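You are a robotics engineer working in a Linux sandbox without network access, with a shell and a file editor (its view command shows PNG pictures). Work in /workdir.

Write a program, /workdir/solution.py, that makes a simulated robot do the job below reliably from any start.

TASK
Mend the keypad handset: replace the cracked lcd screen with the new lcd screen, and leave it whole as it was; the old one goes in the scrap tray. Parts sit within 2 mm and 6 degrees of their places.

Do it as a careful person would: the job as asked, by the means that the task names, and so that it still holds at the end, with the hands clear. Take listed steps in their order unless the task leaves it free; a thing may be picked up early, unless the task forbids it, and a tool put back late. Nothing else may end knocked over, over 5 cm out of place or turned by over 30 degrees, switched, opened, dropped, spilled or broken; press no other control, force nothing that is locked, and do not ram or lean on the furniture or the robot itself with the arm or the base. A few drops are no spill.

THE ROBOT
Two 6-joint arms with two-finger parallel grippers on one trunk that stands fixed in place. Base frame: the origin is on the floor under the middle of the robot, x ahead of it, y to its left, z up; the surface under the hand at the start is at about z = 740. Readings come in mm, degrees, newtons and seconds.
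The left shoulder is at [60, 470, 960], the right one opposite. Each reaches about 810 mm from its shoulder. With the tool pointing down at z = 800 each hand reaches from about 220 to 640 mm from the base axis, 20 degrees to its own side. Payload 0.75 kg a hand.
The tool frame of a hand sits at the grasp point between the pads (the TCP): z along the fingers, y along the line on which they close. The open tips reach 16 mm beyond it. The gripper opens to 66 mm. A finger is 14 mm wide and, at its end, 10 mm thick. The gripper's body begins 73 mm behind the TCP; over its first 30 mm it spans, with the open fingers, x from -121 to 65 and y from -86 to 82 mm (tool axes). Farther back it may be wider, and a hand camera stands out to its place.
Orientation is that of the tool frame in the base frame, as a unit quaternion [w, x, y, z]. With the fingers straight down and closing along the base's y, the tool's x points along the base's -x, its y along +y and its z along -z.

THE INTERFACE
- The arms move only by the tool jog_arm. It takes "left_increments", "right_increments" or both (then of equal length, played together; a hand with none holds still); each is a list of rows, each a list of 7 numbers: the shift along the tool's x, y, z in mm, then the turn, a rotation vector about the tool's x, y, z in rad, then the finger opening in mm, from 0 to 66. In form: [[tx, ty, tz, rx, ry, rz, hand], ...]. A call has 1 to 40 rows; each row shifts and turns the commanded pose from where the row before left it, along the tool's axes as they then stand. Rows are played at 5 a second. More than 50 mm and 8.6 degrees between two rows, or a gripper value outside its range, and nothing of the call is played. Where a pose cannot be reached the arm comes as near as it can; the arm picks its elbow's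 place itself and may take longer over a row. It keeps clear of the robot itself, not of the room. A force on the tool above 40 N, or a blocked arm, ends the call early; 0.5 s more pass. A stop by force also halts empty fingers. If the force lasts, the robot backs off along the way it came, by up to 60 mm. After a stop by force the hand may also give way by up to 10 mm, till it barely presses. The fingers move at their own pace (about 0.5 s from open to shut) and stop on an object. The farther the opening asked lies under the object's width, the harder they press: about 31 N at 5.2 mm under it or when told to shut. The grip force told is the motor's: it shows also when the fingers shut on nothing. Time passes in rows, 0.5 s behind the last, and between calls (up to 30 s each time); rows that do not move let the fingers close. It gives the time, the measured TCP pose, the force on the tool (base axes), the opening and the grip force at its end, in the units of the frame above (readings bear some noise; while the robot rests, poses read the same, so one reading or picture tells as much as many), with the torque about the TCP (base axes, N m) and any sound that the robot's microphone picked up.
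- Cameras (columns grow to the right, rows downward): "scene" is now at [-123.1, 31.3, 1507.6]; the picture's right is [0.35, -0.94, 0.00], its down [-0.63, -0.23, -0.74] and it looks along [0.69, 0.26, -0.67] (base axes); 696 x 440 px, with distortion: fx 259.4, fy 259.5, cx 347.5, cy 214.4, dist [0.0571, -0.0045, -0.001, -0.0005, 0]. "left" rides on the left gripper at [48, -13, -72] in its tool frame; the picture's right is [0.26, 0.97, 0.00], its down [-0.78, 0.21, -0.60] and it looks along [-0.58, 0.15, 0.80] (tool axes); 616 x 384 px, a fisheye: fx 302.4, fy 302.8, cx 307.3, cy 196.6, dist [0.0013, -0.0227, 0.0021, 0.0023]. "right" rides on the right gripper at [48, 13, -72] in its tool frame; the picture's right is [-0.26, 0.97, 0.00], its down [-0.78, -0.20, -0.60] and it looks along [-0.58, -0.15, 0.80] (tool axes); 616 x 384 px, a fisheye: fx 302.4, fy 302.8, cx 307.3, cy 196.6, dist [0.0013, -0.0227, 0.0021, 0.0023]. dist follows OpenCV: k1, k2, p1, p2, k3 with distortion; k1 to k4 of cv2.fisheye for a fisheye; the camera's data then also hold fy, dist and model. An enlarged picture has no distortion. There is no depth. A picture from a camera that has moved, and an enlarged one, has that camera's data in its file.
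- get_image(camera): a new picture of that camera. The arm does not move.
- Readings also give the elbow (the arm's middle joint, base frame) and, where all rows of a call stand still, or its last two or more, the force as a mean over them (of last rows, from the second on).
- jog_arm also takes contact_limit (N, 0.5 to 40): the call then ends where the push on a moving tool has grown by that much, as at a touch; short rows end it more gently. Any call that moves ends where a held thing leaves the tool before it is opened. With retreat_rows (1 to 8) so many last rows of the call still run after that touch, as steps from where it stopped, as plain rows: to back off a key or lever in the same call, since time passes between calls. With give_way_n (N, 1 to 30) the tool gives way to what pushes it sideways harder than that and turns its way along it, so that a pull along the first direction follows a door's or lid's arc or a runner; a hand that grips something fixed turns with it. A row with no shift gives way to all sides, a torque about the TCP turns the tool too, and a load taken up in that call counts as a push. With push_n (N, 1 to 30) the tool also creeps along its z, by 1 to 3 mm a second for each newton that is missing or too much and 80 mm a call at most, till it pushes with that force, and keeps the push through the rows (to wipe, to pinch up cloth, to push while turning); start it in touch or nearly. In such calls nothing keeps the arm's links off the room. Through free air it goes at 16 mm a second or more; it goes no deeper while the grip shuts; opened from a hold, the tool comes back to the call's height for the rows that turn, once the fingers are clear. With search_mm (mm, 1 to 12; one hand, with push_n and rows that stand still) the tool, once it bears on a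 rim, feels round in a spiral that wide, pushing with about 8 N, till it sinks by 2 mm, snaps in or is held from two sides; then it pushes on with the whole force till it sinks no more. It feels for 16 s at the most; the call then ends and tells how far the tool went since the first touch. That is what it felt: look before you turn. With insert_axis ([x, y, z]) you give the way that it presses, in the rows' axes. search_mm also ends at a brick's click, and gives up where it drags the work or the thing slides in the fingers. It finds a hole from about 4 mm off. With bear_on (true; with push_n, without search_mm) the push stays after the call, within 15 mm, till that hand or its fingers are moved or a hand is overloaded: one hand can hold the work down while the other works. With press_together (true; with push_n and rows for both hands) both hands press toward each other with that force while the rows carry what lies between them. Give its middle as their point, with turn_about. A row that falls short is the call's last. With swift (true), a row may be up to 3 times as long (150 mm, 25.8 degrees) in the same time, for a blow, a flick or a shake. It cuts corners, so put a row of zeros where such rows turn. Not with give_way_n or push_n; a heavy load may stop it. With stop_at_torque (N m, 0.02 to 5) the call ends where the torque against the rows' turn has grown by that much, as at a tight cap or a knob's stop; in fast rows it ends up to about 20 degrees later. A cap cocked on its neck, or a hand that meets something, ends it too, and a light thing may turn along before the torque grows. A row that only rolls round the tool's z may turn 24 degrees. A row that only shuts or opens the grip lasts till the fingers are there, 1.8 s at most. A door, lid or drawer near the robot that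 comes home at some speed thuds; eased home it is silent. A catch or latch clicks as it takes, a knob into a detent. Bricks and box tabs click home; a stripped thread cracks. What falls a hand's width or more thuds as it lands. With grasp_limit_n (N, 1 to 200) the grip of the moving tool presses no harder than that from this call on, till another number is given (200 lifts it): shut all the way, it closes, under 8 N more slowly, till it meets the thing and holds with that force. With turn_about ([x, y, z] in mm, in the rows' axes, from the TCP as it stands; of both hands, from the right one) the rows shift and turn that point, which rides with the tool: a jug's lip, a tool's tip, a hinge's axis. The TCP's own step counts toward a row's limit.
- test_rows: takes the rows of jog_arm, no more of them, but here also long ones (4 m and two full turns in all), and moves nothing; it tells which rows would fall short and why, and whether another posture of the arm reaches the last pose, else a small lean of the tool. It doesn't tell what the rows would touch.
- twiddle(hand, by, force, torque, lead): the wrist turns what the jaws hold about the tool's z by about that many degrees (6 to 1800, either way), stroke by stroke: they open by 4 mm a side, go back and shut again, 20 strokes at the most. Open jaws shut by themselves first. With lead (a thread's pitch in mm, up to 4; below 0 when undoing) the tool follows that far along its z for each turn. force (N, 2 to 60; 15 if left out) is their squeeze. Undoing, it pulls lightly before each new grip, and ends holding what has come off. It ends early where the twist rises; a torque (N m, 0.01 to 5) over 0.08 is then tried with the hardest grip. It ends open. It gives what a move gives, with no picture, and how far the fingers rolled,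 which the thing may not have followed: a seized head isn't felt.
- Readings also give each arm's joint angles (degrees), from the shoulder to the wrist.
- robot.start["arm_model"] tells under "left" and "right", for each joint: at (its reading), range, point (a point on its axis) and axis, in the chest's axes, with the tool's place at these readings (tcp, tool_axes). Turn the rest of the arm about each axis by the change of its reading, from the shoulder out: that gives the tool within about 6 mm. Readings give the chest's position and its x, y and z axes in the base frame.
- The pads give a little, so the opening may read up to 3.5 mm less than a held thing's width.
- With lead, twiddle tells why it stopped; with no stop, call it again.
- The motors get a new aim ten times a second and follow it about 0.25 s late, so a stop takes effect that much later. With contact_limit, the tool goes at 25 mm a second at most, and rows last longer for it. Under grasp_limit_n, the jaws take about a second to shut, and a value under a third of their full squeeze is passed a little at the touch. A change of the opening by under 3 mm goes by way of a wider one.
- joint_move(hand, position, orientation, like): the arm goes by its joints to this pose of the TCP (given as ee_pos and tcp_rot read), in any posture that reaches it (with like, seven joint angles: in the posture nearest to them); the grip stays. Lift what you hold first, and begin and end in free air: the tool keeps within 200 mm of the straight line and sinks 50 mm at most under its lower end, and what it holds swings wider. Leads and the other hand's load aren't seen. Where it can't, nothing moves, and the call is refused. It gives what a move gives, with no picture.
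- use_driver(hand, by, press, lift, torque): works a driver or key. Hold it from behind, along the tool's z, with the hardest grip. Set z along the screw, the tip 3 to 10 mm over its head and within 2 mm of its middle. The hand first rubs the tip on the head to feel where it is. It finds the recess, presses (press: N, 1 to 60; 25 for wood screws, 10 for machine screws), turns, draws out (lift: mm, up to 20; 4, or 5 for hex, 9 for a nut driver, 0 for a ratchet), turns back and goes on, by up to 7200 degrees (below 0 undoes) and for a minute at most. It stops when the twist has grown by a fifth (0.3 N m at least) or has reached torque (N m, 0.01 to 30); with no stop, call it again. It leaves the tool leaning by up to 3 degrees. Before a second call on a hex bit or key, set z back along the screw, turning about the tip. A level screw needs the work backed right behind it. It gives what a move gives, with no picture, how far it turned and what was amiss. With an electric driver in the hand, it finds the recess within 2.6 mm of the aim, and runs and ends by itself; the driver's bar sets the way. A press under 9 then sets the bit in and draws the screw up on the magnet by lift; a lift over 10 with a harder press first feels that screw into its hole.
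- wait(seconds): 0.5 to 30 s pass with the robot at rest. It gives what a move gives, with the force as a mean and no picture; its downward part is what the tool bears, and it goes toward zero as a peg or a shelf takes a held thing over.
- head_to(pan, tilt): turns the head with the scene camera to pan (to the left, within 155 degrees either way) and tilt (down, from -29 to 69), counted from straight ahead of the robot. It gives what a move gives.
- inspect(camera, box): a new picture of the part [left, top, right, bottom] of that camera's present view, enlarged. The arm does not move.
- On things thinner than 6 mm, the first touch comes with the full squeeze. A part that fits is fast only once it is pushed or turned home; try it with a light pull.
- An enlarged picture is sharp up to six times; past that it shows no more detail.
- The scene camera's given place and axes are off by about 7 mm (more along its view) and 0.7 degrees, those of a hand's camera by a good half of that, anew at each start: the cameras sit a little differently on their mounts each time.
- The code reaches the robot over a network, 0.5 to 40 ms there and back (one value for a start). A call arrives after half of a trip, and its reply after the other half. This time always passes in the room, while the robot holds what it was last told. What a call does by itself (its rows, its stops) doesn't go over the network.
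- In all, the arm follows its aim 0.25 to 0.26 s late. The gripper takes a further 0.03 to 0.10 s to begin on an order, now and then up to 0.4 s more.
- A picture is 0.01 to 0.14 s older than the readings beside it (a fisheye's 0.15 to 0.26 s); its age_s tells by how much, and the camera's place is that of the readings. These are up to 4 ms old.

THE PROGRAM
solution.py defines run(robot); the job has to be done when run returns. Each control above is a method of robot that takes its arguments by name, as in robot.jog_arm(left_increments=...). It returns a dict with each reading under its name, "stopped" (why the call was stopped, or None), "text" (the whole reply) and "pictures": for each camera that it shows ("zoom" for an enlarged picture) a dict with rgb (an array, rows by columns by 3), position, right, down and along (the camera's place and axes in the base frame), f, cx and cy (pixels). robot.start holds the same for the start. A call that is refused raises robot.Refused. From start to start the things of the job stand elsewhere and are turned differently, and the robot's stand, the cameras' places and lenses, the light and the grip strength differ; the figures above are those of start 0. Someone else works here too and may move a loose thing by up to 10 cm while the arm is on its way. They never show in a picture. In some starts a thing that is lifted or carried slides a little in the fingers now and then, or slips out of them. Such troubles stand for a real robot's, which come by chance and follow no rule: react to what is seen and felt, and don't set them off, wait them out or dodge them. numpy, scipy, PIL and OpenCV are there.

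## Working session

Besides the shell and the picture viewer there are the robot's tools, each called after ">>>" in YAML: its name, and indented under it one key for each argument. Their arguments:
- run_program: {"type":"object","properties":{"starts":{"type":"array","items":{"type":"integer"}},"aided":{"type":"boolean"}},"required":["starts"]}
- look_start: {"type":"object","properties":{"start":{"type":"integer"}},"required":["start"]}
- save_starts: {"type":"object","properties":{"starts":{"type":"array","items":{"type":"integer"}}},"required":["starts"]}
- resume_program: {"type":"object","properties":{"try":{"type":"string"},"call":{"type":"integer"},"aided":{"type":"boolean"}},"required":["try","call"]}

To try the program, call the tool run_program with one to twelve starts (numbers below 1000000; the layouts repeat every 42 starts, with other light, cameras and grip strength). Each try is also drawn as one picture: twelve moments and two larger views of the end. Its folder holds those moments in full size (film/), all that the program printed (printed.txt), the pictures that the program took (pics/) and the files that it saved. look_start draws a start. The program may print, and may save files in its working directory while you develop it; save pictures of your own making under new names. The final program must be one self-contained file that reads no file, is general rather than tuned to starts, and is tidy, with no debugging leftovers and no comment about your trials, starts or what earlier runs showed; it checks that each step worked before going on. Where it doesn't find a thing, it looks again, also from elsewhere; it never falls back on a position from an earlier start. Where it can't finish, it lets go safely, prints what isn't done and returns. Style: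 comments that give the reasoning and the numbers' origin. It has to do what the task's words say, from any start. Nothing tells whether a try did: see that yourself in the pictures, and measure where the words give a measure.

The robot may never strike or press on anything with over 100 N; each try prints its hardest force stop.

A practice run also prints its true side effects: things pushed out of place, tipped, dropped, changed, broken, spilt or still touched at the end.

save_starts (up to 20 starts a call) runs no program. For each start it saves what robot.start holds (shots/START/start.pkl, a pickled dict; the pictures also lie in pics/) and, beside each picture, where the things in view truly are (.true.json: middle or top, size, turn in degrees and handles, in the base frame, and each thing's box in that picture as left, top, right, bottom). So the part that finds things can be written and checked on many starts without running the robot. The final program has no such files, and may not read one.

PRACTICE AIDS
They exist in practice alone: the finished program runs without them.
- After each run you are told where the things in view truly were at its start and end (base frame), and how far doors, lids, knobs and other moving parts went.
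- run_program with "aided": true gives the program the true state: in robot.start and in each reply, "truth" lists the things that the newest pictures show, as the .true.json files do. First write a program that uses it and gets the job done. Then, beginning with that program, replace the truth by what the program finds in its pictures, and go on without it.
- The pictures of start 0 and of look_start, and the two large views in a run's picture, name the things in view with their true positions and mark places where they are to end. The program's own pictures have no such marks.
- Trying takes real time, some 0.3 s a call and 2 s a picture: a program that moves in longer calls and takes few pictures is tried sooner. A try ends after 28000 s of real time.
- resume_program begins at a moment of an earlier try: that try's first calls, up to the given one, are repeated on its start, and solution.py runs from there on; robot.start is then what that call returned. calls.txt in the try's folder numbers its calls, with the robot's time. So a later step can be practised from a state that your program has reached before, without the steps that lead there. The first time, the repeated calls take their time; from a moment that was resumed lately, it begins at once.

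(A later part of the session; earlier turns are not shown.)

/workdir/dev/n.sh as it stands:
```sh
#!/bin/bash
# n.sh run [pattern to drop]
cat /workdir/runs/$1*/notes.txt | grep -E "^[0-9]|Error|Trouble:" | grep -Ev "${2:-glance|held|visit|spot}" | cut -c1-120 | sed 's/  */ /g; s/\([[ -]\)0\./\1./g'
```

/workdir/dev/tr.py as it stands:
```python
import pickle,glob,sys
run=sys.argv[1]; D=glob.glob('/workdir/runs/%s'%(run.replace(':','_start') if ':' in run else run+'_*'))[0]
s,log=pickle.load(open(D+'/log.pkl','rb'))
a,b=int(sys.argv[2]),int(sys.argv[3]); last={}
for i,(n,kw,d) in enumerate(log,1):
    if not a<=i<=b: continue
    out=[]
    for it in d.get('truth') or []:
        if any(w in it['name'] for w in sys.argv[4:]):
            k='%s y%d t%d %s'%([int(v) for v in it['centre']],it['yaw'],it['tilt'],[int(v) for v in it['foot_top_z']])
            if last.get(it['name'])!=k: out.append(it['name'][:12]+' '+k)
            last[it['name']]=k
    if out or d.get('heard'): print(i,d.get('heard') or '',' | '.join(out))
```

```bash
cd /workdir; dev/n.sh 034_start1 "xxxx" | awk '$1>=150 && $1<=265'
```

```text
150 land [.64 -.59 -.16 .04 .02 -.02]
151 k40 held bezel 67/67+6 [-.08 -.02 .02 .18 .28 -.03]
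151 k40 glance phone holder 44/44+132 [463.75 -50.51 770.40 .11 .10 -1.75]
152 down [-.40 .60 .12 -.04 .06 -.03] [-11.60 -11.70 1.10]
153 k41 held bezel 59/67+16 [-.02 .01 .03 -.12 -.32 -.04]
153 k41 glance phone holder 42/49+132 [463.42 -50.44 770.46 -.07 -.02 -1.75]
153 at [-.09 .50 2.65 -.10 -.25 -.07] .5
154 stirred [-1.40 -1.60 1.30]
155 k42 held bezel 65/67+16 [.03 -.01 .02 .08 .05 .02]
155 k42 glance phone holder 43/50+132 [463.69 -50.34 770.39 -.02 -.14 -1.65]
155 at [-.50 .17 1.27 -.17 -.19 .11] .4
159 nudged [-4.20 -2.30 4.20]
160 k43 held bezel 62/67+13 [.01 .01 -.04 .03 -.03 .04]
160 k43 glance phone holder 43/50+128 [463.40 -50.28 770.14 .01 .07 -1.64]
160 at [.13 .21 .67 -.76 -.79 .62] .5
163 nudged [-3.40 -3.10 4.30]
164 k44 held bezel 66/67+11 [-.03 -.00 .03 .01 .02 -.02]
164 k44 glance phone holder 43/49+129 [463.45 -50.35 770.04 -.01 -.02 -1.69]
164 at [-.08 .04 .65 -1.01 -.95 .76] .5
168 k45 glance phone holder 61/62+118 [463.50 -50.41 770.16 .06 -.07 -1.57]
168 k45 lying bezel 60/67+17 [23.56 .36 1.35 -.47 .43 -1.06]
168 TROUBLE the bezel is not fast in its seat
168 ===== seat bezel
171 chose right (0, 0) -16.0 True 4
173 k46 lying bezel 61/67+18 [23.80 -.09 1.34 -.58 .45 -1.11]
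173 chose right (0, 0) -16.0 True 4
174 k47 glance phone holder 65/66+128 [463.16 -50.37 770.02 -.01 .23 -1.67]
174 k47 lying bezel 61/67+18 [23.57 .36 1.44 -.48 .34 -1.06]
177 k48 lying bezel 65/67+16 [23.77 .30 1.74 -.40 .28 -1.09]
178 land [-.55 .05 -.30 .26 .28 -.11]
180 k49 lying bezel 65/67+14 [23.83 .24 1.67 -.39 .28 -1.12]
180 beside [.40 -.16 .06]
182 gripped [.43 .44 .01 .34 .16 -.02] 39.7
186 k50 held bezel 66/67+16 [.76 .24 -.05 .27 .10 -.35]
186 k50 site phone holder 50/51+135 [463.75 -50.66 770.18 -.05 -.35 -1.67]
188 land [.81 -.71 -.20 .17 -.02 .11]
189 land [-.21 -.80 -.20 .20 .10 .05]
190 k51 held bezel 67/67+13 [.07 -.04 -.06 -.18 -.08 -.08]
190 k51 glance phone holder 45/45+132 [463.55 -50.87 770.54 .02 .31 -1.76]
191 down [-.40 -.10 .27 .17 -.08 -.01] [-10.10 -10.40 1.80]
192 k52 held bezel 67/67+9 [-.07 .01 .04 .07 -.01 -.07]
192 k52 glance phone holder 46/52+132 [463.86 -50.42 770.29 -.01 -.11 -1.80]
192 at [-.70 -.53 2.99 .25 .02 -.03] 1.7
193 nudged [2.40 2.60 2.20]
194 k53 held bezel 60/67+7 [-.02 .04 .08 -.10 .18 -.01]
194 k53 glance phone holder 40/40+128 [463.67 -50.41 770.25 .02 -.00 -1.77]
194 at [.34 .60 3.05 .25 .06 -.05] 1.6
195 stirred [-8.20 -9.10 2.80]
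196 k54 held bezel 67/67+9 [-.09 -.05 .05 .07 -.09 -.03]
196 k54 glance phone holder 46/51+132 [463.50 -50.61 770.35 -.08 -.02 -1.74]
196 at [-.60 -.30 1.10 .11 .19 -.07] 1.6
197 >> heard: snap
197 nudged [-9.70 -9.60 3.90]
198 k55 held bezel 57/67+6 [.03 .01 -.04 -.06 -.05 .01]
198 k55 glance phone holder 42/51+129 [463.56 -50.54 770.46 .01 .01 -1.80]
198 at [-.26 .04 -.14 -.07 .01 .08] 1.6
202 k56 glance phone holder 64/64+118 [463.58 -50.61 770.33 .12 .01 -1.70]
202 k56 lying bezel 52/67+9 [25.75 .16 -.68 .62 4.49 .43]
202 TROUBLE the bezel is not fast in its seat
202 ===== seat bezel
205 chose right (0, 0) -18.0 True 6
207 k57 lying bezel 58/67+14 [23.90 .54 .44 -.01 .11 .19]
207 chose right (0, 0) -14.0 True 2
208 k58 glance phone holder 63/64+113 [463.89 -50.30 770.48 -.01 .02 -1.52]
208 k58 lying bezel 58/67+15 [23.58 .04 .25 .00 .09 .02]
208 ===== seat front
208 chose right (0, 0) -10.0 True -2
210 k59 lying front 74/92+0 [4.63 -201.30 -15.42 -.26 -.40 -10.03]
210 chose right (0, 0) -10.0 True -2
213 k60 lying front 76/92+0 [4.56 -201.10 -15.15 -.36 -.30 -10.20]
214 land [-1.40 -1.05 -.51 -.14 -.23 -.05]
215 land [-.69 -.15 .01 .08 .05 .07]
217 k61 lying front 69/90+0 [4.46 -201.12 -15.18 .04 -.18 -10.23]
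217 beside [-.40 1.35 .12]
219 k62 lying front 62/89+0 [4.65 -201.19 -15.14 -1.07 -.37 -10.34]
219 beside [-.49 -.72 -.81]
221 k63 lying front 69/90+0 [4.49 -201.13 -15.33 .25 -.33 -10.18]
221 beside [1.00 -.78 -.14]
223 k64 lying front 68/91+0 [4.74 -201.16 -15.03 .25 -.41 -10.30]
223 beside [-.17 -.29 -.90]
225 k65 lying front 66/89+0 [4.73 -201.00 -15.13 -1.06 -.41 -10.29]
225 beside [-1.01 .63 .40]
227 k66 lying front 70/91+0 [4.30 -201.01 -15.36 .01 -.35 -10.16]
227 beside [.56 .20 -.12]
229 gripped [-.63 -.88 .21 -.03 .43 -.10] 49.3
234 k67 held front 87/96+0 [-.63 -.71 .26 .04 .40 -.05]
234 k67 site phone holder 30/35+136 [463.68 -50.46 770.77 -.18 -.43 -1.45]
236 land [-.09 -.21 -.10 -.03 .27 .04]
237 k68 held front 74/96+0 [-.02 -.01 .23 .40 -.20 -.01]
237 k68 glance phone holder 33/33+136 [463.70 -50.78 770.64 .06 .44 -1.78]
238 down [.13 1.61 2.77 .43 -.04 .14] [-10.90 -10.40 4.50]
239 k69 held front 66/96+0 [-.06 .01 -.04 -.06 -.12 -.07]
239 k69 glance phone holder 31/31+136 [463.69 -50.43 770.72 .04 -.01 -1.69]
239 at [.07 1.25 4.93 .33 -.13 -.01] -3.8
242 nudged [-8.70 -10.50 1.50]
243 k70 held front 76/96+0 [.05 .03 -.03 .06 .06 .05]
243 k70 glance phone holder 22/23+133 [463.50 -50.85 770.62 -.06 -.00 -1.68]
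243 at [-.78 -.87 2.62 -.53 .13 .16] -3.8
245 nudged [-3.60 -3.40 3.60]
246 k71 held front 70/96+0 [-.05 -.02 .03 -.05 -.02 -.05]
246 k71 glance phone holder 23/24+136 [463.36 -50.67 770.71 -.01 .06 -1.73]
246 at [.14 .43 2.14 -.27 -.16 .21] -3.8
247 stirred [-7.70 -8.30 2.60]
248 k72 held front 72/96+0 [.01 -.00 .01 .12 .05 .00]
248 k72 glance phone holder 23/24+133 [463.32 -50.66 770.86 .02 -.03 -1.71]
248 at [-.08 .38 1.61 -.38 -.16 .51] -3.9
249 >> heard: pop
249 stirred [-1.40 -1.40 3.70]
250 k73 held front 71/96+0 [.02 -.02 -.01 -.08 -.00 -.01]
250 k73 glance phone holder 21/22+132 [463.38 -50.66 770.96 .05 .04 -1.77]
250 TROUBLE the bezel has come loose under the front
250 ===== park front
256 k74 held front 88/96+0 [-.06 -.04 -.24 -.39 .24 .08]
256 k74 site spare screen board 28/28+0 [468.19 -215.19 750.45 -.12 -.50 -11.76]
258 land [-.68 -.63 .27 -.20 .19 .03]
259 set down [.86 .64 .46 .04 .03 -.15]
263 k75 lying front 74/92+0 [6.40 -199.89 -15.89 -.10 -.40 -10.12]
263 parked [.79 1.35 -.34 -.00 .10 -.12]
263 ===== seat bezel
263 chose right (0, 0) -14.0 True 2
150 k38 lying bezel 67/67+22 [23.57 12.37 4.59 -6.50 -1.53 -.37]
150 beside [-.83 .33 .35]
152 gripped [.13 -.27 .20 .07 .19 -.24] 39.7
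156 k39 held bezel 64/67+17 [-.85 -.03 -.09 -.31 .24 -.19]
156 k39 site phone holder 55/57+136 [466.23 -96.12 770.69 .13 -.15 2.84]
158 land [.26 -.60 -.57 .01 -.14 .07]
159 k40 held bezel 67/67+15 [.01 -.02 -.08 .02 .06 -.06]
159 k40 glance phone holder 44/46+136 [466.06 -95.64 770.83 .04 .17 2.75]
160 down [.46 .37 .46 .06 -.21 .04] [-7.50 -6.50 1.30]
161 k41 held bezel 67/67+16 [.01 .01 .06 -.04 -.02 .01]
161 k41 glance phone holder 44/53+136 [466.13 -95.56 770.73 .01 -.09 2.73]
161 at [.46 .29 3.11 .01 -.14 .03] 2.2
162 stirred [-.30 -.20 2.40]
163 k42 held bezel 56/67+10 [-.13 .04 .07 -.02 .19 -.01]
163 k42 glance phone holder 43/52+136 [465.95 -95.69 770.86 -.06 .07 2.75]
163 at [.47 1.02 1.40 .11 -.14 .10] 2.1
165 nudged [-4.20 -4.30 3.20]
166 k43 held bezel 67/67+10 [-.02 -.03 .07 .03 .05 -.03]
166 k43 glance phone holder 45/53+136 [465.97 -95.51 770.88 .07 -.01 2.68]
166 at [-.46 -.26 .84 -.30 .11 .10] 2.1
168 >> heard: snap
168 nudged [-3.40 -2.70 5.40]
169 k44 held bezel 58/67+10 [.10 -.01 -.10 -.06 -.05 .04]
169 k44 glance phone holder 44/53+136 [465.90 -95.54 770.68 -.06 .01 2.80]
169 at [-.14 .09 -.17 -.36 -.17 .21] 2.2
173 k45 glance phone holder 67/68+136 [466.22 -96.03 770.90 -.09 -.11 2.63]
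173 k45 lying bezel 58/67+10 [23.63 .08 .08 .02 .17 .23]
173 ===== seat front
173 chose right (0, 0) -4.0 True -8
175 k46 lying front 84/96+0 [-29.29 -232.14 -16.21 .14 .85 -14.31]
175 chose right (0, 0) -4.0 True -8
178 k47 lying front 87/95+0 [-28.76 -231.37 -16.26 .51 .95 -14.25]
179 land [.25 -.71 .11 .03 -.05 -.16]
181 k48 lying front 81/93+0 [-28.85 -231.47 -16.39 .28 1.09 -14.22]
181 beside [.32 .27 .77]
183 k49 lying front 80/93+0 [-28.69 -231.34 -16.33 .16 1.01 -14.12]
183 beside [-.03 -.59 -.51]
185 k50 lying front 77/93+0 [-29.01 -231.47 -16.50 .17 1.06 -14.16]
185 beside [.46 -.76 -.21]
187 k51 lying front 80/93+0 [-28.69 -231.37 -16.44 .24 1.06 -14.05]
187 beside [-.68 -.14 .20]
189 gripped [.01 -.57 .20 .08 .09 -.06] 49.4
194 k52 held front 86/96+0 [.15 -.82 -4.47 -.13 -.10 -.26]
194 k52 site phone holder 35/37+136 [466.57 -96.41 769.53 -.16 -.04 2.06]
196 land [.22 -.34 .48 -.10 -.20 -.06]
197 k53 held front 78/96+0 [-.03 .01 .08 .21 -.18 .01]
197 k53 glance phone holder 22/25+136 [466.59 -96.34 769.63 .11 -.01 2.61]
198 down [.38 .18 .37 -.06 .09 .06] [-9.80 -8.90 2.10]
199 k54 held front 70/96+0 [.25 -.37 -.26 1.21 -1.42 .75]
199 k54 glance phone holder 25/25+136 [466.55 -96.42 769.45 .04 .14 2.57]
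199 at [.67 -.15 2.59 1.10 -1.46 .83] 1.4
200 land [.93 -.07 -.55 -.04 .02 .11]
201 land [.16 -.20 -.26 .15 -.10 -.01]
202 k55 held front 78/96+0 [-.17 .27 .16 -.92 1.00 -.56]
202 k55 glance phone holder 20/28+136 [466.58 -96.71 769.36 -.08 -.16 2.40]
203 down [.13 .15 -.24 .10 .19 .02] [-10.40 -10.10 2.20]
204 k56 held front 74/96+0 [-.09 .08 -.00 -.48 .29 -.22]
204 k56 glance phone holder 26/26+136 [466.41 -96.55 769.05 .07 .19 2.66]
204 at [.18 .07 2.36 -.45 .29 -.33] 1.4
205 >> heard: snap
205 stirred [-.10 .00 1.70]
206 k57 held front 66/96+0 [-.00 -.01 .09 .09 .49 -.00]
206 k57 glance phone holder 26/26+134 [466.26 -96.50 769.41 -.02 .02 2.63]
206 at [.17 .12 .68 -.44 .68 -.15] 1.3
210 k58 glance phone holder 105/133+136 [467.19 -96.72 769.41 -.01 -.21 2.40]
210 k58 lying front 77/96+0 [.01 .01 -.11 -.17 -.13 -.17]
151 k40 lying bezel 47/67+13 [-10.47 -122.49 -24.64 .14 -.09 14.35]
151 beside [.26 .00 -1.02]
153 k41 lying bezel 46/67+15 [-10.66 -122.62 -24.79 .11 -.16 14.46]
153 beside [-.30 .11 .44]
155 gripped [-.23 -.55 .10 -.12 .40 -.19] 39.9
160 k42 held bezel 64/67+17 [-.27 -.41 .72 .74 .23 .05]
160 k42 site phone holder 51/56+132 [416.45 -4.18 769.77 .08 -.02 1.77]
162 land [.91 -1.12 -1.87 .03 -.28 -.00]
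163 land [-.06 -.74 .53 -.10 -.07 .04]
164 k43 held bezel 67/67+16 [-.05 -.00 .02 -.03 .03 -.09]
164 k43 glance phone holder 46/47+132 [416.67 -4.56 769.80 -.09 .08 1.78]
165 down [-.04 .38 -.65 -.05 -.10 .06] [-10.10 -13.40 .90]
166 k44 held bezel 57/67+9 [-.08 -.01 .04 .02 .03 -.06]
166 k44 glance phone holder 41/45+132 [416.63 -4.61 769.80 -.06 .02 1.77]
166 at [-.05 .43 1.97 .03 -.09 -.01] 1.4
167 >> heard: snap
167 stirred [-2.20 -3.90 3.40]
168 k45 held bezel 67/67+9 [.11 -.02 -.02 .33 .20 .07]
168 k45 glance phone holder 42/52+132 [416.77 -4.56 770.06 .04 -.00 1.77]
168 at [-.04 .03 -.32 .19 .02 .09] 1.4
172 k46 glance phone holder 64/70+132 [416.56 -4.46 769.88 .04 -.03 1.84]
172 k46 lying bezel 67/67+15 [23.80 .03 -.17 .21 .03 .05]
172 ===== seat front
172 chose right (0, 0) -14.0 True 2
174 k47 lying front 74/92+0 [-31.42 -191.99 -15.47 .14 .06 14.33]
174 chose right (0, 0) -14.0 True 2
177 k48 lying front 68/92+0 [-31.24 -192.31 -15.14 .58 -.03 14.38]
178 land [-.65 .07 -.43 -.28 .30 -.11]
180 k49 lying front 69/92+0 [-31.16 -192.08 -14.89 .47 -.12 14.28]
180 beside [-.56 -1.28 1.14]
182 k50 lying front 70/89+0 [-31.19 -192.36 -14.73 .42 -.11 14.26]
182 beside [.34 .90 .26]
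184 k51 lying front 68/89+0 [-31.20 -192.38 -14.84 .51 .00 14.26]
184 beside [.26 .67 -.15]
186 k52 lying front 68/90+0 [-31.38 -192.28 -14.84 .57 -.02 14.35]
186 beside [-.06 -.52 -.43]
188 k53 lying front 68/89+0 [-31.35 -192.07 -14.55 .56 .09 14.36]
188 beside [-.52 .27 -.12]
190 gripped [.04 -.64 -.19 -.08 .21 .01] 49.6
195 k54 held front 72/92+0 [-.45 -.54 -.35 .13 .07 -.13]
195 k54 site phone holder 27/37+113 [416.44 -3.54 770.12 .19 -.06 1.73]
197 land [.92 -.68 .97 -.02 .00 -.06]
198 land [.11 -.57 .68 -.01 .05 .39]
199 k55 held front 81/92+0 [-.08 .01 .08 .12 .07 -.11]
199 k55 glance phone holder 13/26+131 [416.84 -3.86 769.84 -.10 .04 1.84]
200 down [-.32 -.30 .41 .02 -.17 .24] [-6.90 -10.40 1.10]
201 k56 held front 67/92+0 [.02 -.00 -.04 -.03 .01 -.02]
201 k56 glance phone holder 23/40+130 [416.55 -3.85 770.13 -.00 .04 1.80]
201 at [-.02 -.31 2.38 -.01 -.20 .26] -3.5
202 stirred [4.20 6.50 2.40]
203 k57 held front 66/92+0 [.57 .03 -.30 -1.41 -.00 -.03]
203 k57 glance phone holder 27/33+125 [416.87 -3.80 770.26 .06 -.02 1.76]
203 at [.98 .10 .57 -1.23 -.40 .26] -3.2
204 >> heard: snap
204 nudged [5.10 5.50 4.40]
205 k58 held front 70/92+0 [-.60 -.00 .32 1.10 .35 .02]
205 k58 glance phone holder 25/25+114 [416.93 -3.81 770.05 -.02 -.04 1.81]
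205 at [.20 .01 -.01 -.04 -.03 .27] -3.5
209 k59 glance phone holder 87/132+132 [415.87 -5.24 769.79 -.33 .17 1.77]
209 k59 lying front 73/92+0 [.11 -.02 -.02 .32 .08 .22]
150 k41 held bezel 67/67+7 [-.03 .01 -.02 -.07 .12 -.01]
150 k41 glance phone holder 49/51+114 [372.55 -60.23 769.52 -.02 -.01 -3.52]
150 at [1.19 .71 3.66 -.05 -.12 .34] 1.4
152 nudged [-5.00 -6.20 5.50]
153 k42 held bezel 65/67+9 [.03 -.00 .05 .32 -.04 .05]
153 k42 glance phone holder 51/51+114 [372.66 -60.41 769.56 -.06 -.02 -3.52]
153 at [-.39 -1.23 3.53 -.27 .27 .33] 1.3
154 land [.62 -.77 .30 -.10 -.02 -.05]
155 land [.36 .26 .60 -.05 .18 .09]
156 k43 held bezel 60/67+4 [.01 -.03 -.03 -.16 -.05 -.05]
156 k43 glance phone holder 48/51+116 [372.53 -59.99 769.37 .04 .08 -3.57]
157 down [.18 -.14 1.28 .26 -.27 .09] [-8.10 -9.20 3.00]
158 k44 held bezel 65/67+3 [-.00 .01 -.10 -.13 -.01 .09]
158 k44 glance phone holder 50/51+120 [372.58 -59.99 769.38 .08 -.03 -3.53]
158 at [.16 -.14 3.70 .07 -.23 .14] 1.4
159 stirred [1.50 2.00 2.90]
160 k45 held bezel 60/67+14 [-.16 .04 .36 -.07 1.17 -.05]
160 k45 glance phone holder 51/52+120 [372.55 -60.26 769.32 -.06 -.05 -3.50]
160 at [.54 1.19 3.37 .33 .71 -.01] 1.1
162 nudged [-3.40 -3.20 5.80]
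163 k46 held bezel 59/67+4 [.07 -.02 -.11 .11 -.06 .06]
163 k46 glance phone holder 51/51+120 [372.58 -60.21 769.35 .04 -.02 -3.53]
163 at [.23 -.22 3.16 .00 .71 .05] 1.2
164 stirred [-.80 -1.30 3.70]
165 k47 held bezel 61/67+13 [-.08 .01 .11 -.15 .23 -.04]
165 k47 glance phone holder 52/52+121 [372.60 -60.19 769.32 .01 .03 -3.53]
165 at [.57 1.16 3.30 .14 .73 -.02] 1.1
168 nudged [-.80 -.10 5.50]
169 k48 held bezel 54/67+0 [.05 -.00 -.05 -.03 .04 .02]
169 k48 glance phone holder 49/51+120 [372.64 -60.45 769.48 -.05 -.07 -3.58]
169 at [.05 .15 3.06 -.23 .87 .02] 1.1
170 stirred [.50 -.10 3.40]
171 k49 held bezel 60/67+0 [-.03 -.01 .10 -.07 .19 -.07]
171 k49 glance phone holder 49/51+120 [372.56 -60.23 769.44 -.00 .02 -3.56]
171 at [1.47 .51 3.30 -.20 .73 -.05] 1.0
172 land [.93 .16 .50 .02 -.38 -.02]
173 land [.10 -.20 -.17 -.21 .04 .17]
174 k50 held bezel 65/67+2 [-.00 -.01 .03 .25 -.11 .05]
174 k50 glance phone holder 50/51+120 [372.74 -60.29 769.19 .07 .30 -3.55]
175 down [-.85 .52 1.07 .22 .08 .10] [-8.40 -8.80 2.10]
176 k51 held bezel 61/67+9 [-.03 .01 -.05 -.40 .08 -.04]
176 k51 glance phone holder 50/52+124 [372.61 -60.20 769.05 -.06 -.31 -3.57]
176 at [-.72 .38 3.49 -.13 .48 .02] 1.0
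177 nudged [.70 -.80 3.70]
178 k52 held bezel 61/67+8 [-.03 .03 .01 .14 .14 -.01]
178 k52 glance phone holder 51/51+120 [372.60 -60.24 769.24 .08 .01 -3.52]
178 at [.96 .56 3.60 .01 .15 .07] 1.0
181 nudged [-.60 -1.40 3.70]
182 k53 held bezel 61/67+3 [.04 -.03 -.03 -.04 -.08 .02]
182 k53 glance phone holder 51/52+123 [372.63 -60.38 769.25 -.05 -.07 -3.55]
182 at [-.06 .10 3.27 -.12 .46 -.04] 1.1
183 stirred [-.40 .50 3.70]
184 k54 held bezel 60/67+12 [-.07 .03 .16 .06 .56 -.01]
184 k54 glance phone holder 50/51+120 [372.48 -60.09 769.38 .04 .06 -3.58]
184 at [1.04 .36 3.23 .10 .80 -.00] .9
188 nudged [2.20 .30 5.20]
189 k55 held bezel 58/67+9 [-.02 -.05 -.01 .08 .06 .08]
189 k55 glance phone holder 50/52+120 [372.77 -60.54 769.29 -.04 .01 -3.60]
189 at [.00 -.76 2.86 .20 1.50 -.21] .9
190 stirred [-2.30 -1.90 4.40]
191 k56 held bezel 58/67+14 [-.40 -.00 .19 .17 .01 .15]
191 k56 glance phone holder 50/51+120 [372.49 -60.33 769.22 .00 .06 -3.52]
191 at [1.00 .20 2.82 .76 1.25 -.16] .7
192 land [-.60 -.66 -.31 .19 .18 .11]
193 k57 held bezel 56/67+1 [-.02 .00 .15 .11 -.04 -.04]
193 k57 glance phone holder 47/52+124 [372.80 -60.37 769.33 .04 -.05 -3.48]
194 down [.16 .38 .87 .28 -.22 .03] [-6.80 -8.20 2.60]
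195 k58 held bezel 63/67+13 [.02 .03 -.10 -.19 .15 -.00]
195 k58 glance phone holder 46/51+120 [372.84 -60.08 769.17 .05 -.06 -3.60]
195 at [.13 .18 3.51 .05 .01 .06] .7
196 stirred [-3.40 -4.00 3.30]
197 k59 held bezel 64/67+7 [-.00 -.01 -.02 -.18 .12 -.03]
197 k59 glance phone holder 39/51+120 [372.72 -60.30 769.14 -.02 .06 -3.57]
197 at [.98 1.27 3.45 .14 -.14 .03] .7
199 nudged [-5.00 -6.30 4.70]
200 k60 held bezel 62/67+1 [-.02 -.01 .11 .33 -.04 .03]
200 k60 glance phone holder 51/52+124 [372.85 -60.32 769.33 -.04 -.07 -3.67]
200 at [-.41 -.60 3.37 -.17 .33 -.05] .6
201 stirred [-4.30 -5.70 3.00]
202 k61 held bezel 61/67+1 [.00 .02 -.02 -.20 .01 -.10]
202 k61 glance phone holder 50/51+120 [372.52 -60.71 769.48 -.08 -.06 -3.62]
202 at [.70 .72 3.28 -.03 .22 -.27] .6
204 nudged [-4.30 -4.70 5.90]
205 k62 held bezel 59/67+1 [-.01 .01 .00 .23 .09 .10]
205 k62 glance phone holder 44/52+123 [372.93 -60.37 769.60 .08 .02 -3.59]
205 at [-.22 -.55 3.23 -.23 .49 -.24] .6
206 stirred [-2.60 -2.80 2.90]
207 k63 held bezel 65/67+6 [-.01 .03 .00 -.07 .03 -.06]
207 k63 glance phone holder 50/51+120 [372.86 -60.28 769.39 .03 -.06 -3.59]
207 at [.62 1.04 3.27 .04 .35 -.31] .6
208 land [-.20 .78 -.06 .14 -.11 -.16]
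209 k64 held bezel 60/67+7 [-.04 -.04 .08 -.03 .02 -.02]
209 k64 glance phone holder 52/52+124 [373.01 -60.27 769.20 .00 -.11 -3.59]
210 down [.51 .21 1.27 -.02 .22 -.15] [-7.70 -10.20 2.70]
211 k65 held bezel 63/67+3 [.02 -.01 -.12 .11 .04 .09]
211 k65 glance phone holder 45/51+120 [372.83 -60.04 769.59 .03 .23 -3.70]
211 at [.68 .07 3.54 .05 .02 .01] .6
212 stirred [-2.20 -2.00 3.20]
213 k66 held bezel 61/67+4 [.00 .03 .03 -.24 .03 -.09]
213 k66 glance phone holder 40/51+120 [372.75 -60.39 769.39 -.07 -.01 -3.57]
213 at [1.01 .64 3.46 .00 .12 -.12] .6
216 nudged [-5.60 -7.80 4.20]
217 k67 held bezel 56/67+7 [-.04 -.03 .05 .23 .01 .09]
217 k67 glance phone holder 42/52+124 [372.98 -60.44 769.53 -.05 -.03 -3.65]
217 at [-1.43 -1.57 3.24 -.33 .80 -.25] .5
219 nudged [.60 .30 6.00]
220 k68 held bezel 61/67+3 [.04 .04 .00 -.03 .02 -.07]
220 k68 glance phone holder 48/51+120 [372.62 -60.29 769.40 .08 .00 -3.56]
220 at [.81 .79 3.21 .23 .31 -.22] .5
221 nudged [-4.40 -6.30 5.80]
222 k69 held bezel 54/67+11 [-1.67 -.06 -.18 -.55 1.94 -.35]
222 k69 glance phone holder 51/51+121 [372.86 -60.59 769.56 -.07 -.00 -3.61]
222 at [-1.63 -.22 3.02 -.60 2.45 -.62] .8
223 land [-.58 -.64 -.14 .13 .14 -.04]
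224 k70 held bezel 52/67+22 [.07 -.02 -.01 -.35 -.55 .06]
224 k70 glance phone holder 46/52+120 [373.31 -59.93 769.21 .18 .20 -3.55]
225 down [.78 .51 1.17 -.01 -.35 .18] [-7.20 -7.70 3.60]
226 k71 held bezel 60/67+7 [-.01 .07 .23 .92 -.60 .11]
226 k71 glance phone holder 44/51+111 [373.01 -60.02 768.71 .01 -.10 -3.69]
226 at [1.07 .76 4.31 .93 -.86 .28] .5
230 nudged [.70 -.40 3.20]
231 k72 held bezel 53/67+9 [-1.66 -.13 -.59 -1.50 2.48 -.70]
231 k72 glance phone holder 48/50+116 [372.89 -60.26 768.90 -.07 -.17 -3.67]
231 at [-2.00 .03 3.09 -.78 2.28 -.53] 1.2
232 land [-.77 -.28 .51 .15 .25 -.18]
233 k73 held bezel 56/67+8 [.90 .11 .76 2.01 -2.86 .80]
233 k73 glance phone holder 46/46+113 [373.16 -60.01 768.67 .21 .29 -3.68]
234 down [.99 1.07 1.80 .34 -.10 .04] [-5.10 -6.30 3.90]
235 k74 held bezel 57/67+6 [-.27 -.05 -.46 -1.40 1.98 -.30]
235 k74 glance phone holder 40/51+109 [372.86 -59.91 768.96 -.20 -.14 -3.71]
235 at [1.01 .98 3.42 -.85 2.05 -.33] .9
236 land [.60 -1.04 -.02 -.08 -.10 -.04]
237 land [-.42 .36 -.41 -.05 .08 .03]
238 k75 held bezel 64/67+18 [6.73 .04 .44 .41 -1.47 .13]
238 k75 glance phone holder 41/46+114 [372.93 -60.07 768.79 .10 .07 -3.55]
239 down [.56 .05 -.23 .13 .04 .09] [-8.20 -10.70 2.50]
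240 k76 held bezel 66/67+23 [-.04 .02 .01 .30 -.26 .16]
240 k76 glance phone holder 45/51+129 [373.05 -60.41 768.93 -.08 -.06 -3.74]
240 at [.38 .53 2.17 .50 -.14 .34] .6
241 stirred [-.90 -1.10 4.50]
242 k77 held bezel 65/67+20 [-.01 -.00 .03 -.01 .03 .00]
242 k77 glance phone holder 42/51+128 [373.06 -60.63 769.06 -.02 -.03 -3.65]
242 at [.83 .58 1.38 .43 -.22 .60] .6
244 >> heard: snap
244 nudged [-4.60 -5.60 2.80]
245 k78 held bezel 66/67+12 [.01 .00 .03 -.10 -.01 -.04]
245 k78 glance phone holder 42/49+128 [373.09 -60.63 769.04 .04 -.01 -3.66]
245 at [-.07 .01 .45 .14 .04 .48] .5
246 >> heard: pop
249 k79 glance phone holder 64/66+121 [373.10 -60.46 768.87 .05 -.01 -3.66]
249 k79 lying bezel 58/67+17 [23.69 .03 .12 -.00 .17 .40]
249 TROUBLE the bezel is not fast in its seat
249 ===== seat bezel
252 chose right (0, 0) -4.0 True -8
254 k80 site phone holder 70/71+130 [372.64 -60.02 769.00 -.26 .07 -3.81]
254 chose right (0, 0) -4.0 True -8
255 k81 glance phone holder 66/66+120 [372.42 -60.28 768.74 -.05 .01 -3.59]
255 k81 lying bezel 58/67+25 [23.76 .05 .14 .05 .16 .46]
258 k82 glance phone holder 63/63+128 [372.71 -60.35 769.26 -.04 .02 -3.52]
259 land [.38 -.10 -.68 .07 .20 -.26]
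261 k83 glance phone holder 56/62+128 [372.58 -60.37 769.43 .05 .00 -3.49]
261 beside [.36 .75 .02]
263 k84 glance phone holder 52/61+129 [372.56 -60.33 769.34 -.00 .01 -3.54]
263 beside [-.21 .89 .22]
265 k85 glance phone holder 50/61+128 [372.67 -60.30 769.59 .04 -.06 -3.52]
265 beside [.13 .06 -.96]
```

```bash
cd /workdir; cat > dev/n.sh <<'E'
#!/bin/bash
# n.sh run [pattern to drop]
cat /workdir/runs/$1/notes.txt | grep -E "^[0-9]|Error|Trouble:" | grep -Ev "${2:-glance|held|visit|spot}" | cut -c1-120 | sed 's/  */ /g; s/\([[ -]\)0\./\1./g'
E
dev/n.sh 034_start1 "xxxx" | awk '$1>=306 && $1<=327'; echo; python3 dev/tr.py 034:15 135 240 bezel | awk 'NR%3==1' | head -20; python3 dev/tr.py 034:15 135 136 lcd screen holder;  echo; dev/n.sh 034_start0 "xxxx|glance" | awk '$1>=146 && $1<=204'; python3 dev/tr.py 034:0 146 204 bezel
```

```text
307 k88 held front 84/96+0 [-.29 .59 -.34 .71 .08 .16]
307 k88 site phone holder 31/33+136 [463.16 -51.37 771.21 -.28 -.73 -1.25]
309 land [-.57 .36 -1.47 -.04 -.31 .07]
310 land [.51 -.52 -.57 -.09 .21 .03]
311 k89 held front 71/96+0 [-.00 -.04 .19 1.46 -.34 -.10]
311 k89 glance phone holder 33/36+136 [463.05 -51.25 770.77 .17 .72 -1.54]
312 down [-.29 -.17 .59 .34 -.09 .00] [-11.10 -12.10 1.20]
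313 k90 held front 75/96+0 [.02 -.05 .16 1.01 .06 .20]
313 k90 glance phone holder 25/25+136 [463.24 -51.22 770.93 .05 .04 -1.45]
313 at [-.42 -.28 2.85 1.31 -.06 .15] -3.8
314 stirred [4.50 4.90 3.00]
315 k91 held front 70/96+0 [.02 .11 -.26 -2.25 .22 -.21]
315 k91 glance phone holder 24/24+133 [463.19 -51.04 770.94 -.03 -.02 -1.47]
315 at [-.00 .56 1.47 -.79 -.02 .21] -3.6
316 stirred [-8.10 -8.20 2.90]
317 k92 held front 68/96+0 [.03 .01 -.03 -.08 -.01 -.01]
317 k92 glance phone holder 24/24+133 [463.19 -51.14 770.92 .03 -.05 -1.50]
317 at [.01 .51 1.25 -1.11 -.22 .47] -3.6
321 nudged [-.90 -.40 3.90]
322 k93 held front 73/96+0 [-.03 .01 .02 -.04 .02 -.00]
322 k93 glance phone holder 24/24+130 [463.12 -51.32 770.55 -.04 -.03 -1.45]
322 at [-.11 .30 1.03 -1.51 -.51 .65] -3.6
325 >> heard: pop
326 nudged [2.50 4.70 6.70]
327 k94 held front 73/96+0 [-.00 -.01 .01 -.03 .17 -.01]
327 k94 glance phone holder 22/22+131 [463.07 -51.24 770.44 .02 .05 -1.53]
327 TROUBLE the bezel has come loose under the front
327 ===== park front

135  screen bezel [384, -52, 793] y-90 t1 [790, 795]
139  screen bezel [393, -50, 777] y-90 t0 [774, 779]
144  screen bezel [393, -50, 776] y-90 t0 [774, 779]
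149  screen bezel [394, -49, 776] y-90 t0 [774, 779]
154  screen bezel [393, -51, 779] y-90 t1 [777, 782]
159  screen bezel [393, -49, 776] y-90 t1 [773, 779]
167  screen bezel [393, -50, 776] y-90 t1 [773, 779]
173  screen bezel [393, -50, 779] y-90 t0 [776, 781]
179  screen bezel [393, -50, 776] y-90 t0 [774, 779]
190  screen bezel [394, -50, 775] y-90 t2 [772, 779]
196  screen bezel [394, -49, 776] y-90 t0 [773, 779]
203  screen bezel [393, -51, 776] y-90 t1 [773, 779]
210  screen bezel [394, -50, 776] y-90 t1 [773, 779]
218  screen bezel [392, -51, 776] y-90 t1 [773, 779]
223  screen bezel [394, -51, 780] y-90 t1 [777, 783]
230  screen bezel [394, -50, 776] y-90 t1 [774, 779]
236  screen bezel [396, -51, 780] y-90 t2 [776, 783]
135  new lcd scre [389, -50, 772] y-90 t0 [770, 774] | screen bezel [384, -52, 793] y-90 t1 [790, 795] | cracked lcd  [346, 124, 746] y-25 t0 [744, 748] | phone holder [365, -50, 753] y-90 t0 [740, 767] | spare screen [355, -259, 750] y-92 t0 [740, 760]
136  screen bezel [392, -51, 783] y-90 t0 [780, 785]

147 land [.49 .67 -.54 -.05 -.03 .22]
148 k36 held bezel 55/67+12 [.29 -.37 -.43 .16 .00 -.51]
149 down [.63 -.23 2.04 .28 -.21 .09] [-8.50 -10.60 3.50]
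150 k37 held bezel 55/67+20 [.32 -.13 -.28 -.22 -.25 .01]
150 at [1.02 -.17 3.97 .01 -.51 .33] 2.0
154 nudged [1.60 1.30 5.50]
155 k38 held bezel 52/67+12 [-.75 .26 .79 .20 1.57 .09]
155 at [-.27 .44 3.63 .60 1.48 .05] 1.1
156 stirred [-1.30 -3.10 3.20]
157 k39 held bezel 56/67+10 [-.07 -.02 .09 -.03 .60 -.13]
157 at [.97 1.05 3.59 .80 1.84 .13] .9
158 land [.24 -.07 .23 .27 -.04 .09]
159 k40 held bezel 34/55+39 [4.08 1.61 -2.71 9.56 -2.84 1.72]
160 down [.37 -.03 -.31 .10 -.24 .16] [-8.40 -13.40 1.80]
161 k41 held bezel 37/67+33 [-8.04 -.08 1.18 -1.42 17.10 -.92]
161 at [-8.72 .15 4.61 -1.34 17.01 -.29] 3.0
163 land [.12 -.32 2.69 .14 .14 -.29]
164 land [.05 .21 -.50 .02 -.31 .36]
165 set down [-.21 -.61 -.20 -.04 -.05 .18]
168 TROUBLE the bezel has slid in the fingers
168 ===== seat bezel
171 chose right (0, 0) -32.0 True 20
173 k42 lying bezel 54/67+4 [20.86 -2.37 13.87 1.57 5.15 -.04]
173 chose right (0, 0) -20.0 True 8
176 k43 lying bezel 56/67+2 [24.54 -.82 3.08 1.83 4.38 -.00]
177 land [.45 -.10 .12 -.13 -.19 .00]
179 k44 lying bezel 66/67+10 [28.48 -.94 3.17 1.86 4.35 .13]
179 beside [-3.92 .12 -.57]
181 k45 lying bezel 67/67+9 [28.77 -1.16 2.74 1.85 4.34 .11]
181 beside [-.12 .63 .44]
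183 k46 lying bezel 67/67+9 [28.65 -1.10 3.03 1.89 4.35 .09]
183 beside [.08 .49 .27]
185 k47 lying bezel 67/67+9 [28.66 -1.05 2.80 1.86 4.43 .06]
185 beside [-.07 .62 .07]
187 k48 lying bezel 67/67+10 [28.41 -1.19 2.82 1.73 4.42 .17]
187 beside [.14 -.12 .30]
189 gripped [1.01 .58 .90 .23 .03 -.08] 39.6
193 k49 held bezel 54/67+2 [-.55 .22 .53 -1.57 -.29 -.24]
193 k49 site phone holder 47/52+126 [411.23 9.67 772.29 .03 -.18 1.00]
195 land [-.55 -.51 .30 .01 .11 -.31]
196 k50 held bezel 39/67+16 [.35 -.03 -3.99 .79 .25 .39]
197 k51 held bezel 42/67+13 [-.25 .02 -3.51 -.39 .22 -.22]
197 at [-.32 -.24 -1.01 .38 .34 -.17] 9.8
199 land [1.52 .62 2.80 .16 -.39 .46]
200 land [-.32 -.41 .27 .03 -.13 -.08]
201 set down [-.32 .22 -.92 .04 -.15 .04]
204 TROUBLE the bezel has slid in the fingers
204 ===== seat bezel
146  screen bezel [441, -1, 781] y-89 t4 [777, 786]
147  screen bezel [441, 0, 779] y-89 t4 [775, 784]
149  screen bezel [440, 0, 778] y-88 t4 [774, 783]
151  screen bezel [441, 1, 778] y-88 t3 [774, 782]
153  screen bezel [440, 1, 777] y-88 t3 [773, 781]
156  screen bezel [441, 1, 777] y-88 t2 [774, 781]
158  screen bezel [441, 0, 780] y-88 t4 [776, 785]
160  screen bezel [436, 0, 780] y-89 t8 [774, 785]
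162  screen bezel [444, -1, 811] y-90 t3 [807, 815]
163  screen bezel [444, -1, 806] y-91 t3 [802, 809]
164  screen bezel [444, 0, 802] y-90 t2 [799, 806]
165  screen bezel [444, -1, 789] y-90 t2 [785, 793]
166  screen bezel [445, -1, 775] y-90 t5 [770, 780]
188  screen bezel [446, 0, 776] y-90 t3 [772, 780]
190  screen bezel [446, 0, 783] y-90 t3 [779, 787]
191  screen bezel [446, 1, 794] y-90 t3 [790, 798]
192  screen bezel [442, -1, 797] y-90 t2 [793, 801]
194  screen bezel [443, 0, 785] y-90 t2 [781, 788]
195  screen bezel [442, 0, 779] y-90 t1 [776, 783]
196  screen bezel [442, 0, 780] y-90 t1 [776, 783]
198  screen bezel [441, 0, 807] y-90 t1 [804, 810]
199  screen bezel [443, 0, 801] y-90 t2 [798, 804]
200  screen bezel [441, 0, 799] y-90 t2 [795, 802]
201  screen bezel [442, 0, 783] y-90 t2 [780, 787]
202  screen bezel [442, 0, 775] y-90 t4 [771, 779]
```

```bash
cd /workdir; cat dev/see.py; cat dev/zoom.py; cat dev/off.py; dev/n.sh 034_start15 "xxxx|glance|land" | awk '$1>=118 && $1<=140'; python3 dev/zoom.py 3 520 034:15:32 034:15:38 034:15:76 034:0:36 034:0:44 034:0:49
```

```text
# usage: see.py run cols scale k1 k2 ...   (draws the fits of kept pictures)
exec(open('/workdir/dev/off.py').read())
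ims=[]
for k in sys.argv[4:]:
    raw=k.endswith('r'); k=int(k.rstrip('r'))
    d=K(sys.argv[1],k); p=d['pic']
    im=p['rgb'].copy()
    if not raw: im[cv2.morphologyEx(np.uint8(p['clear']),cv2.MORPH_GRADIENT,np.ones((2,2),np.uint8))>0]=(0,255,255)
    for what,name,T,e in ([] if raw else d['fits']):
        if not len(e): continue
        sp,ok,_=measure_edges(p,T,e,3.0); ok&=np.abs(misses(p,T,e,sp))<1
        a,b,_=piece_pixels(p,T,e)
        for u,v,o in zip(a,b,ok):
            if np.abs(np.r_[u,v]).max()<5000: cv2.line(im,tuple(np.rint((u*.8+v*.2)*8).astype(int)),tuple(np.rint((u*.2+v*.8)*8).astype(int)),(0,255,0) if o else (255,0,255),1,cv2.LINE_AA,3)
    cv2.putText(im,str(k),(5,25),0,.9,(255,255,0),2); ims.append(im)
show(ims,int(sys.argv[2]),scale=float(sys.argv[3]))
# usage: zoom.py cols size run:k ...   (crop round the last part fit)
exec(open('/workdir/dev/off.py').read())
ims=[]; S=int(sys.argv[2])
for a in sys.argv[3:]:
    run,k=a.rsplit(':',1); raw=k.endswith('r'); k=int(k.rstrip('r'))
    d=K(run,k); p=d['pic']; p['clear'][:]=1
    what,name,T,e=[f for f in d['fits'] if f[0] in('held','lying','found','seek')][-1]
    a_,b_,_=piece_pixels(p,T,e); c=(a_.min(0)+a_.max(0))/2; h=(a_.max(0)-a_.min(0)).max()*.62; s=S/(2*h)
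    M=np.array([[s,0,S/2-s*c[0]],[0,s,S/2-s*c[1]]]); im=cv2.warpAffine(p['rgb'],M,(S,S),flags=cv2.INTER_CUBIC)
    im=np.uint8(255*(im/255.)**.7)
    sp,ok,_=measure_edges(p,T,e,3.0); ok&=np.abs(misses(p,T,e,sp))<1
    for u,v,o in zip(a_,b_,ok):
        u,v=M@np.r_[u,1],M@np.r_[v,1]
        if not raw: cv2.line(im,tuple(np.rint((u*.7+v*.3)*8).astype(int)),tuple(np.rint((u*.3+v*.7)*8).astype(int)),(0,255,0) if o else (255,0,255),1,cv2.LINE_AA,3)
    cv2.putText(im,a,(5,20),0,.6,(255,255,0),1); ims.append(im)
show(ims,int(sys.argv[1]))
import sys,json,glob,pickle; sys.path.insert(0,'/workdir/dev')
exec(open('/workdir/dev/core.py').read()); exec(open('/workdir/dev/devtools.py').read())
from scipy.optimize import least_squares
def kept(f):
    d=pickle.load(open(f+'.pkl','rb')); d['pic']['rgb']=np.array(Image.open(f+'.png').convert('RGB')); return d
def ortho(pic,T,x,y,z,s,grid=10):
    X,Y=np.meshgrid(x[1]-(np.arange(int((x[1]-x[0])*s))+.5)/s,y[1]-(np.arange(int((y[1]-y[0])*s))+.5)/s,indexing='ij')
    uv=pixels(pic,apply(T,np.stack([X,Y,0*X+z],-1))).astype(np.float32)
    im=cv2.remap(pic['rgb'],uv[...,0],uv[...,1],cv2.INTER_CUBIC)
    if grid:
        for a in range(int(np.ceil(x[0]/grid))*grid,x[1],grid):
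            for b in range(int(np.ceil(y[0]/grid))*grid,y[1],grid):
                cv2.circle(im,(int((y[1]-b)*s),int((x[1]-a)*s)),2 if a==0 or b==0 else 1,(255,0,255),-1)
    return im
def bundle(pics,Ts,modelf,par,free,rngs=(8,4,3)):
    par=dict(par);Ts=list(Ts)
    for rng in rngs:
        eyes=[inv(T)[:3,3] for T in Ts]; D=[]
        for i,(p,T,e) in enumerate(zip(pics,Ts,eyes)):
            M,ok,_=measure_edges(p,T,modelf(par,e,i),rng);D.append((M,ok))
        n=len(free);v=np.zeros(n+6*len(pics))
        def res(i,v):
            q=dict(par);q.update({k:par[k]+x for k,x in zip(free,v)})
            return misses(pics[i],Ts[i]@from_vector(v[n+6*i:n+6*i+6]),modelf(q,eyes[i],i)[D[i][1]],D[i][0][D[i][1]])
        r=[];J=[]
        for i in range(len(pics)):
            r0=res(i,v);Ji=np.zeros((len(r0),len(v)))
            for k in [*range(n),*range(n+6*i,n+6*i+6)]:
                u=v.copy();u[k]+=1e-4;Ji[:,k]=(res(i,u)-r0)/1e-4
            r.append(r0);J.append(Ji)
        r=np.concatenate(r);J=np.vstack(J)
        for sc in (4,2,1,1,1,1,1):
            s=sc*rng/6;w=s**2/(s**2+(r+J@v)**2)**2
            H=J.T@(w[:,None]*J)+np.diag(np.r_[np.ones(n)*.1,np.ones(len(v)-n)*.05]);v=np.linalg.solve(H,-J.T@(w*r))
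        par.update({k:par[k]+x for k,x in zip(free,v)})
        Ts=[T@from_vector(v[n+6*i:n+6*i+6]) for i,T in enumerate(Ts)]
    sd=np.sqrt(np.diag(inv(H)))[:n]*.4
    print('med %.2f'%np.median(np.abs(r+J@v)),' '.join('%s=%.2f(%.2f)'%(k,par[k],s) for k,s in zip(free,sd)))
    return par,Ts
def rectn(x0,x1,y0,y1,z,c,m=1,n=(5,5),sides='rfln'):
    ends={"r":((x0+m,y0,z),(x1-m,y0,z)),"f":((x1,y0+m,z),(x1,y1-m,z)),"l":((x1-m,y1,z),(x0+m,y1,z)),"n":((x0,y1-m,z),(x0,y0+m,z))}
    return np.vstack([line(*ends[s],c,norm(np.subtract(*ends[s]))/n[s in'fn']) for s in sides]+[np.zeros((0,9))])
def show(ims,cols,f='/tmp/m.png',scale=1):
    H=max(i.shape[0] for i in ims);W=max(i.shape[1] for i in ims);m=np.zeros((H*((len(ims)+cols-1)//cols),W*cols,3),np.uint8)
    for k,i in enumerate(ims): m[k//cols*H:k//cols*H+i.shape[0],k%cols*W:k%cols*W+i.shape[1]]=i
    if scale!=1:m=cv2.resize(m,None,fx=scale,fy=scale,interpolation=cv2.INTER_AREA)
    Image.fromarray(m).save(f)
def K(run,k):
    D=glob.glob('/workdir/runs/%s'%(run.replace(':','_start') if ':' in run else run+'_*'))[0]+'/'
    d=pickle.load(open(D+'k%03d.pkl'%k,'rb')); d['pic']['rgb']=np.array(Image.open(D+'k%03d.jpg'%k)); c=d['pic'].get('clear'); d['pic']=prepare(d['pic'])
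    if c is not None: d['pic']['clear']=np.float32(cv2.imdecode(c,0))
    return d
np.set_printoptions(linewidth=200,formatter={'float':lambda x:'%.2f'%x})
118 k30 lying new screen 71/71+0 [23.76 .33 .27 .04 .11 -.05]
118 ===== seat bezel
118 chose right (0, 0) -4.0 True -8
120 k31 lying bezel 62/67+16 [33.01 -177.99 -24.58 .58 1.00 -1.99]
120 chose right (0, 0) -4.0 True -8
123 k32 lying bezel 55/67+9 [33.72 -178.65 -23.90 .61 .98 -2.03]
126 k33 lying bezel 53/67+12 [34.13 -178.88 -24.02 .50 .68 -2.01]
126 beside [-1.31 .33 -.33]
128 k34 lying bezel 54/67+9 [34.09 -178.94 -24.53 .43 .83 -1.97]
128 beside [-.05 .09 -.03]
130 gripped [-.27 -1.47 .23 -.33 .22 .12] 39.8
135 k35 held bezel 57/67+12 [-4.12 -1.51 .45 .10 .07 -.23]
135 k35 site phone holder 46/51+130 [372.54 -60.80 769.63 -.11 -.49 -3.48]
138 k36 held bezel 61/67+11 [.02 .01 .06 .12 .08 .01]
139 down [.33 -.24 1.28 .09 -.15 .23] [-8.60 -9.60 3.00]
140 k37 held bezel 65/67+3 [-.02 -.01 -.03 -.18 .15 -.04]
140 at [.22 -.08 3.81 -.11 -.02 .21] 1.4
```

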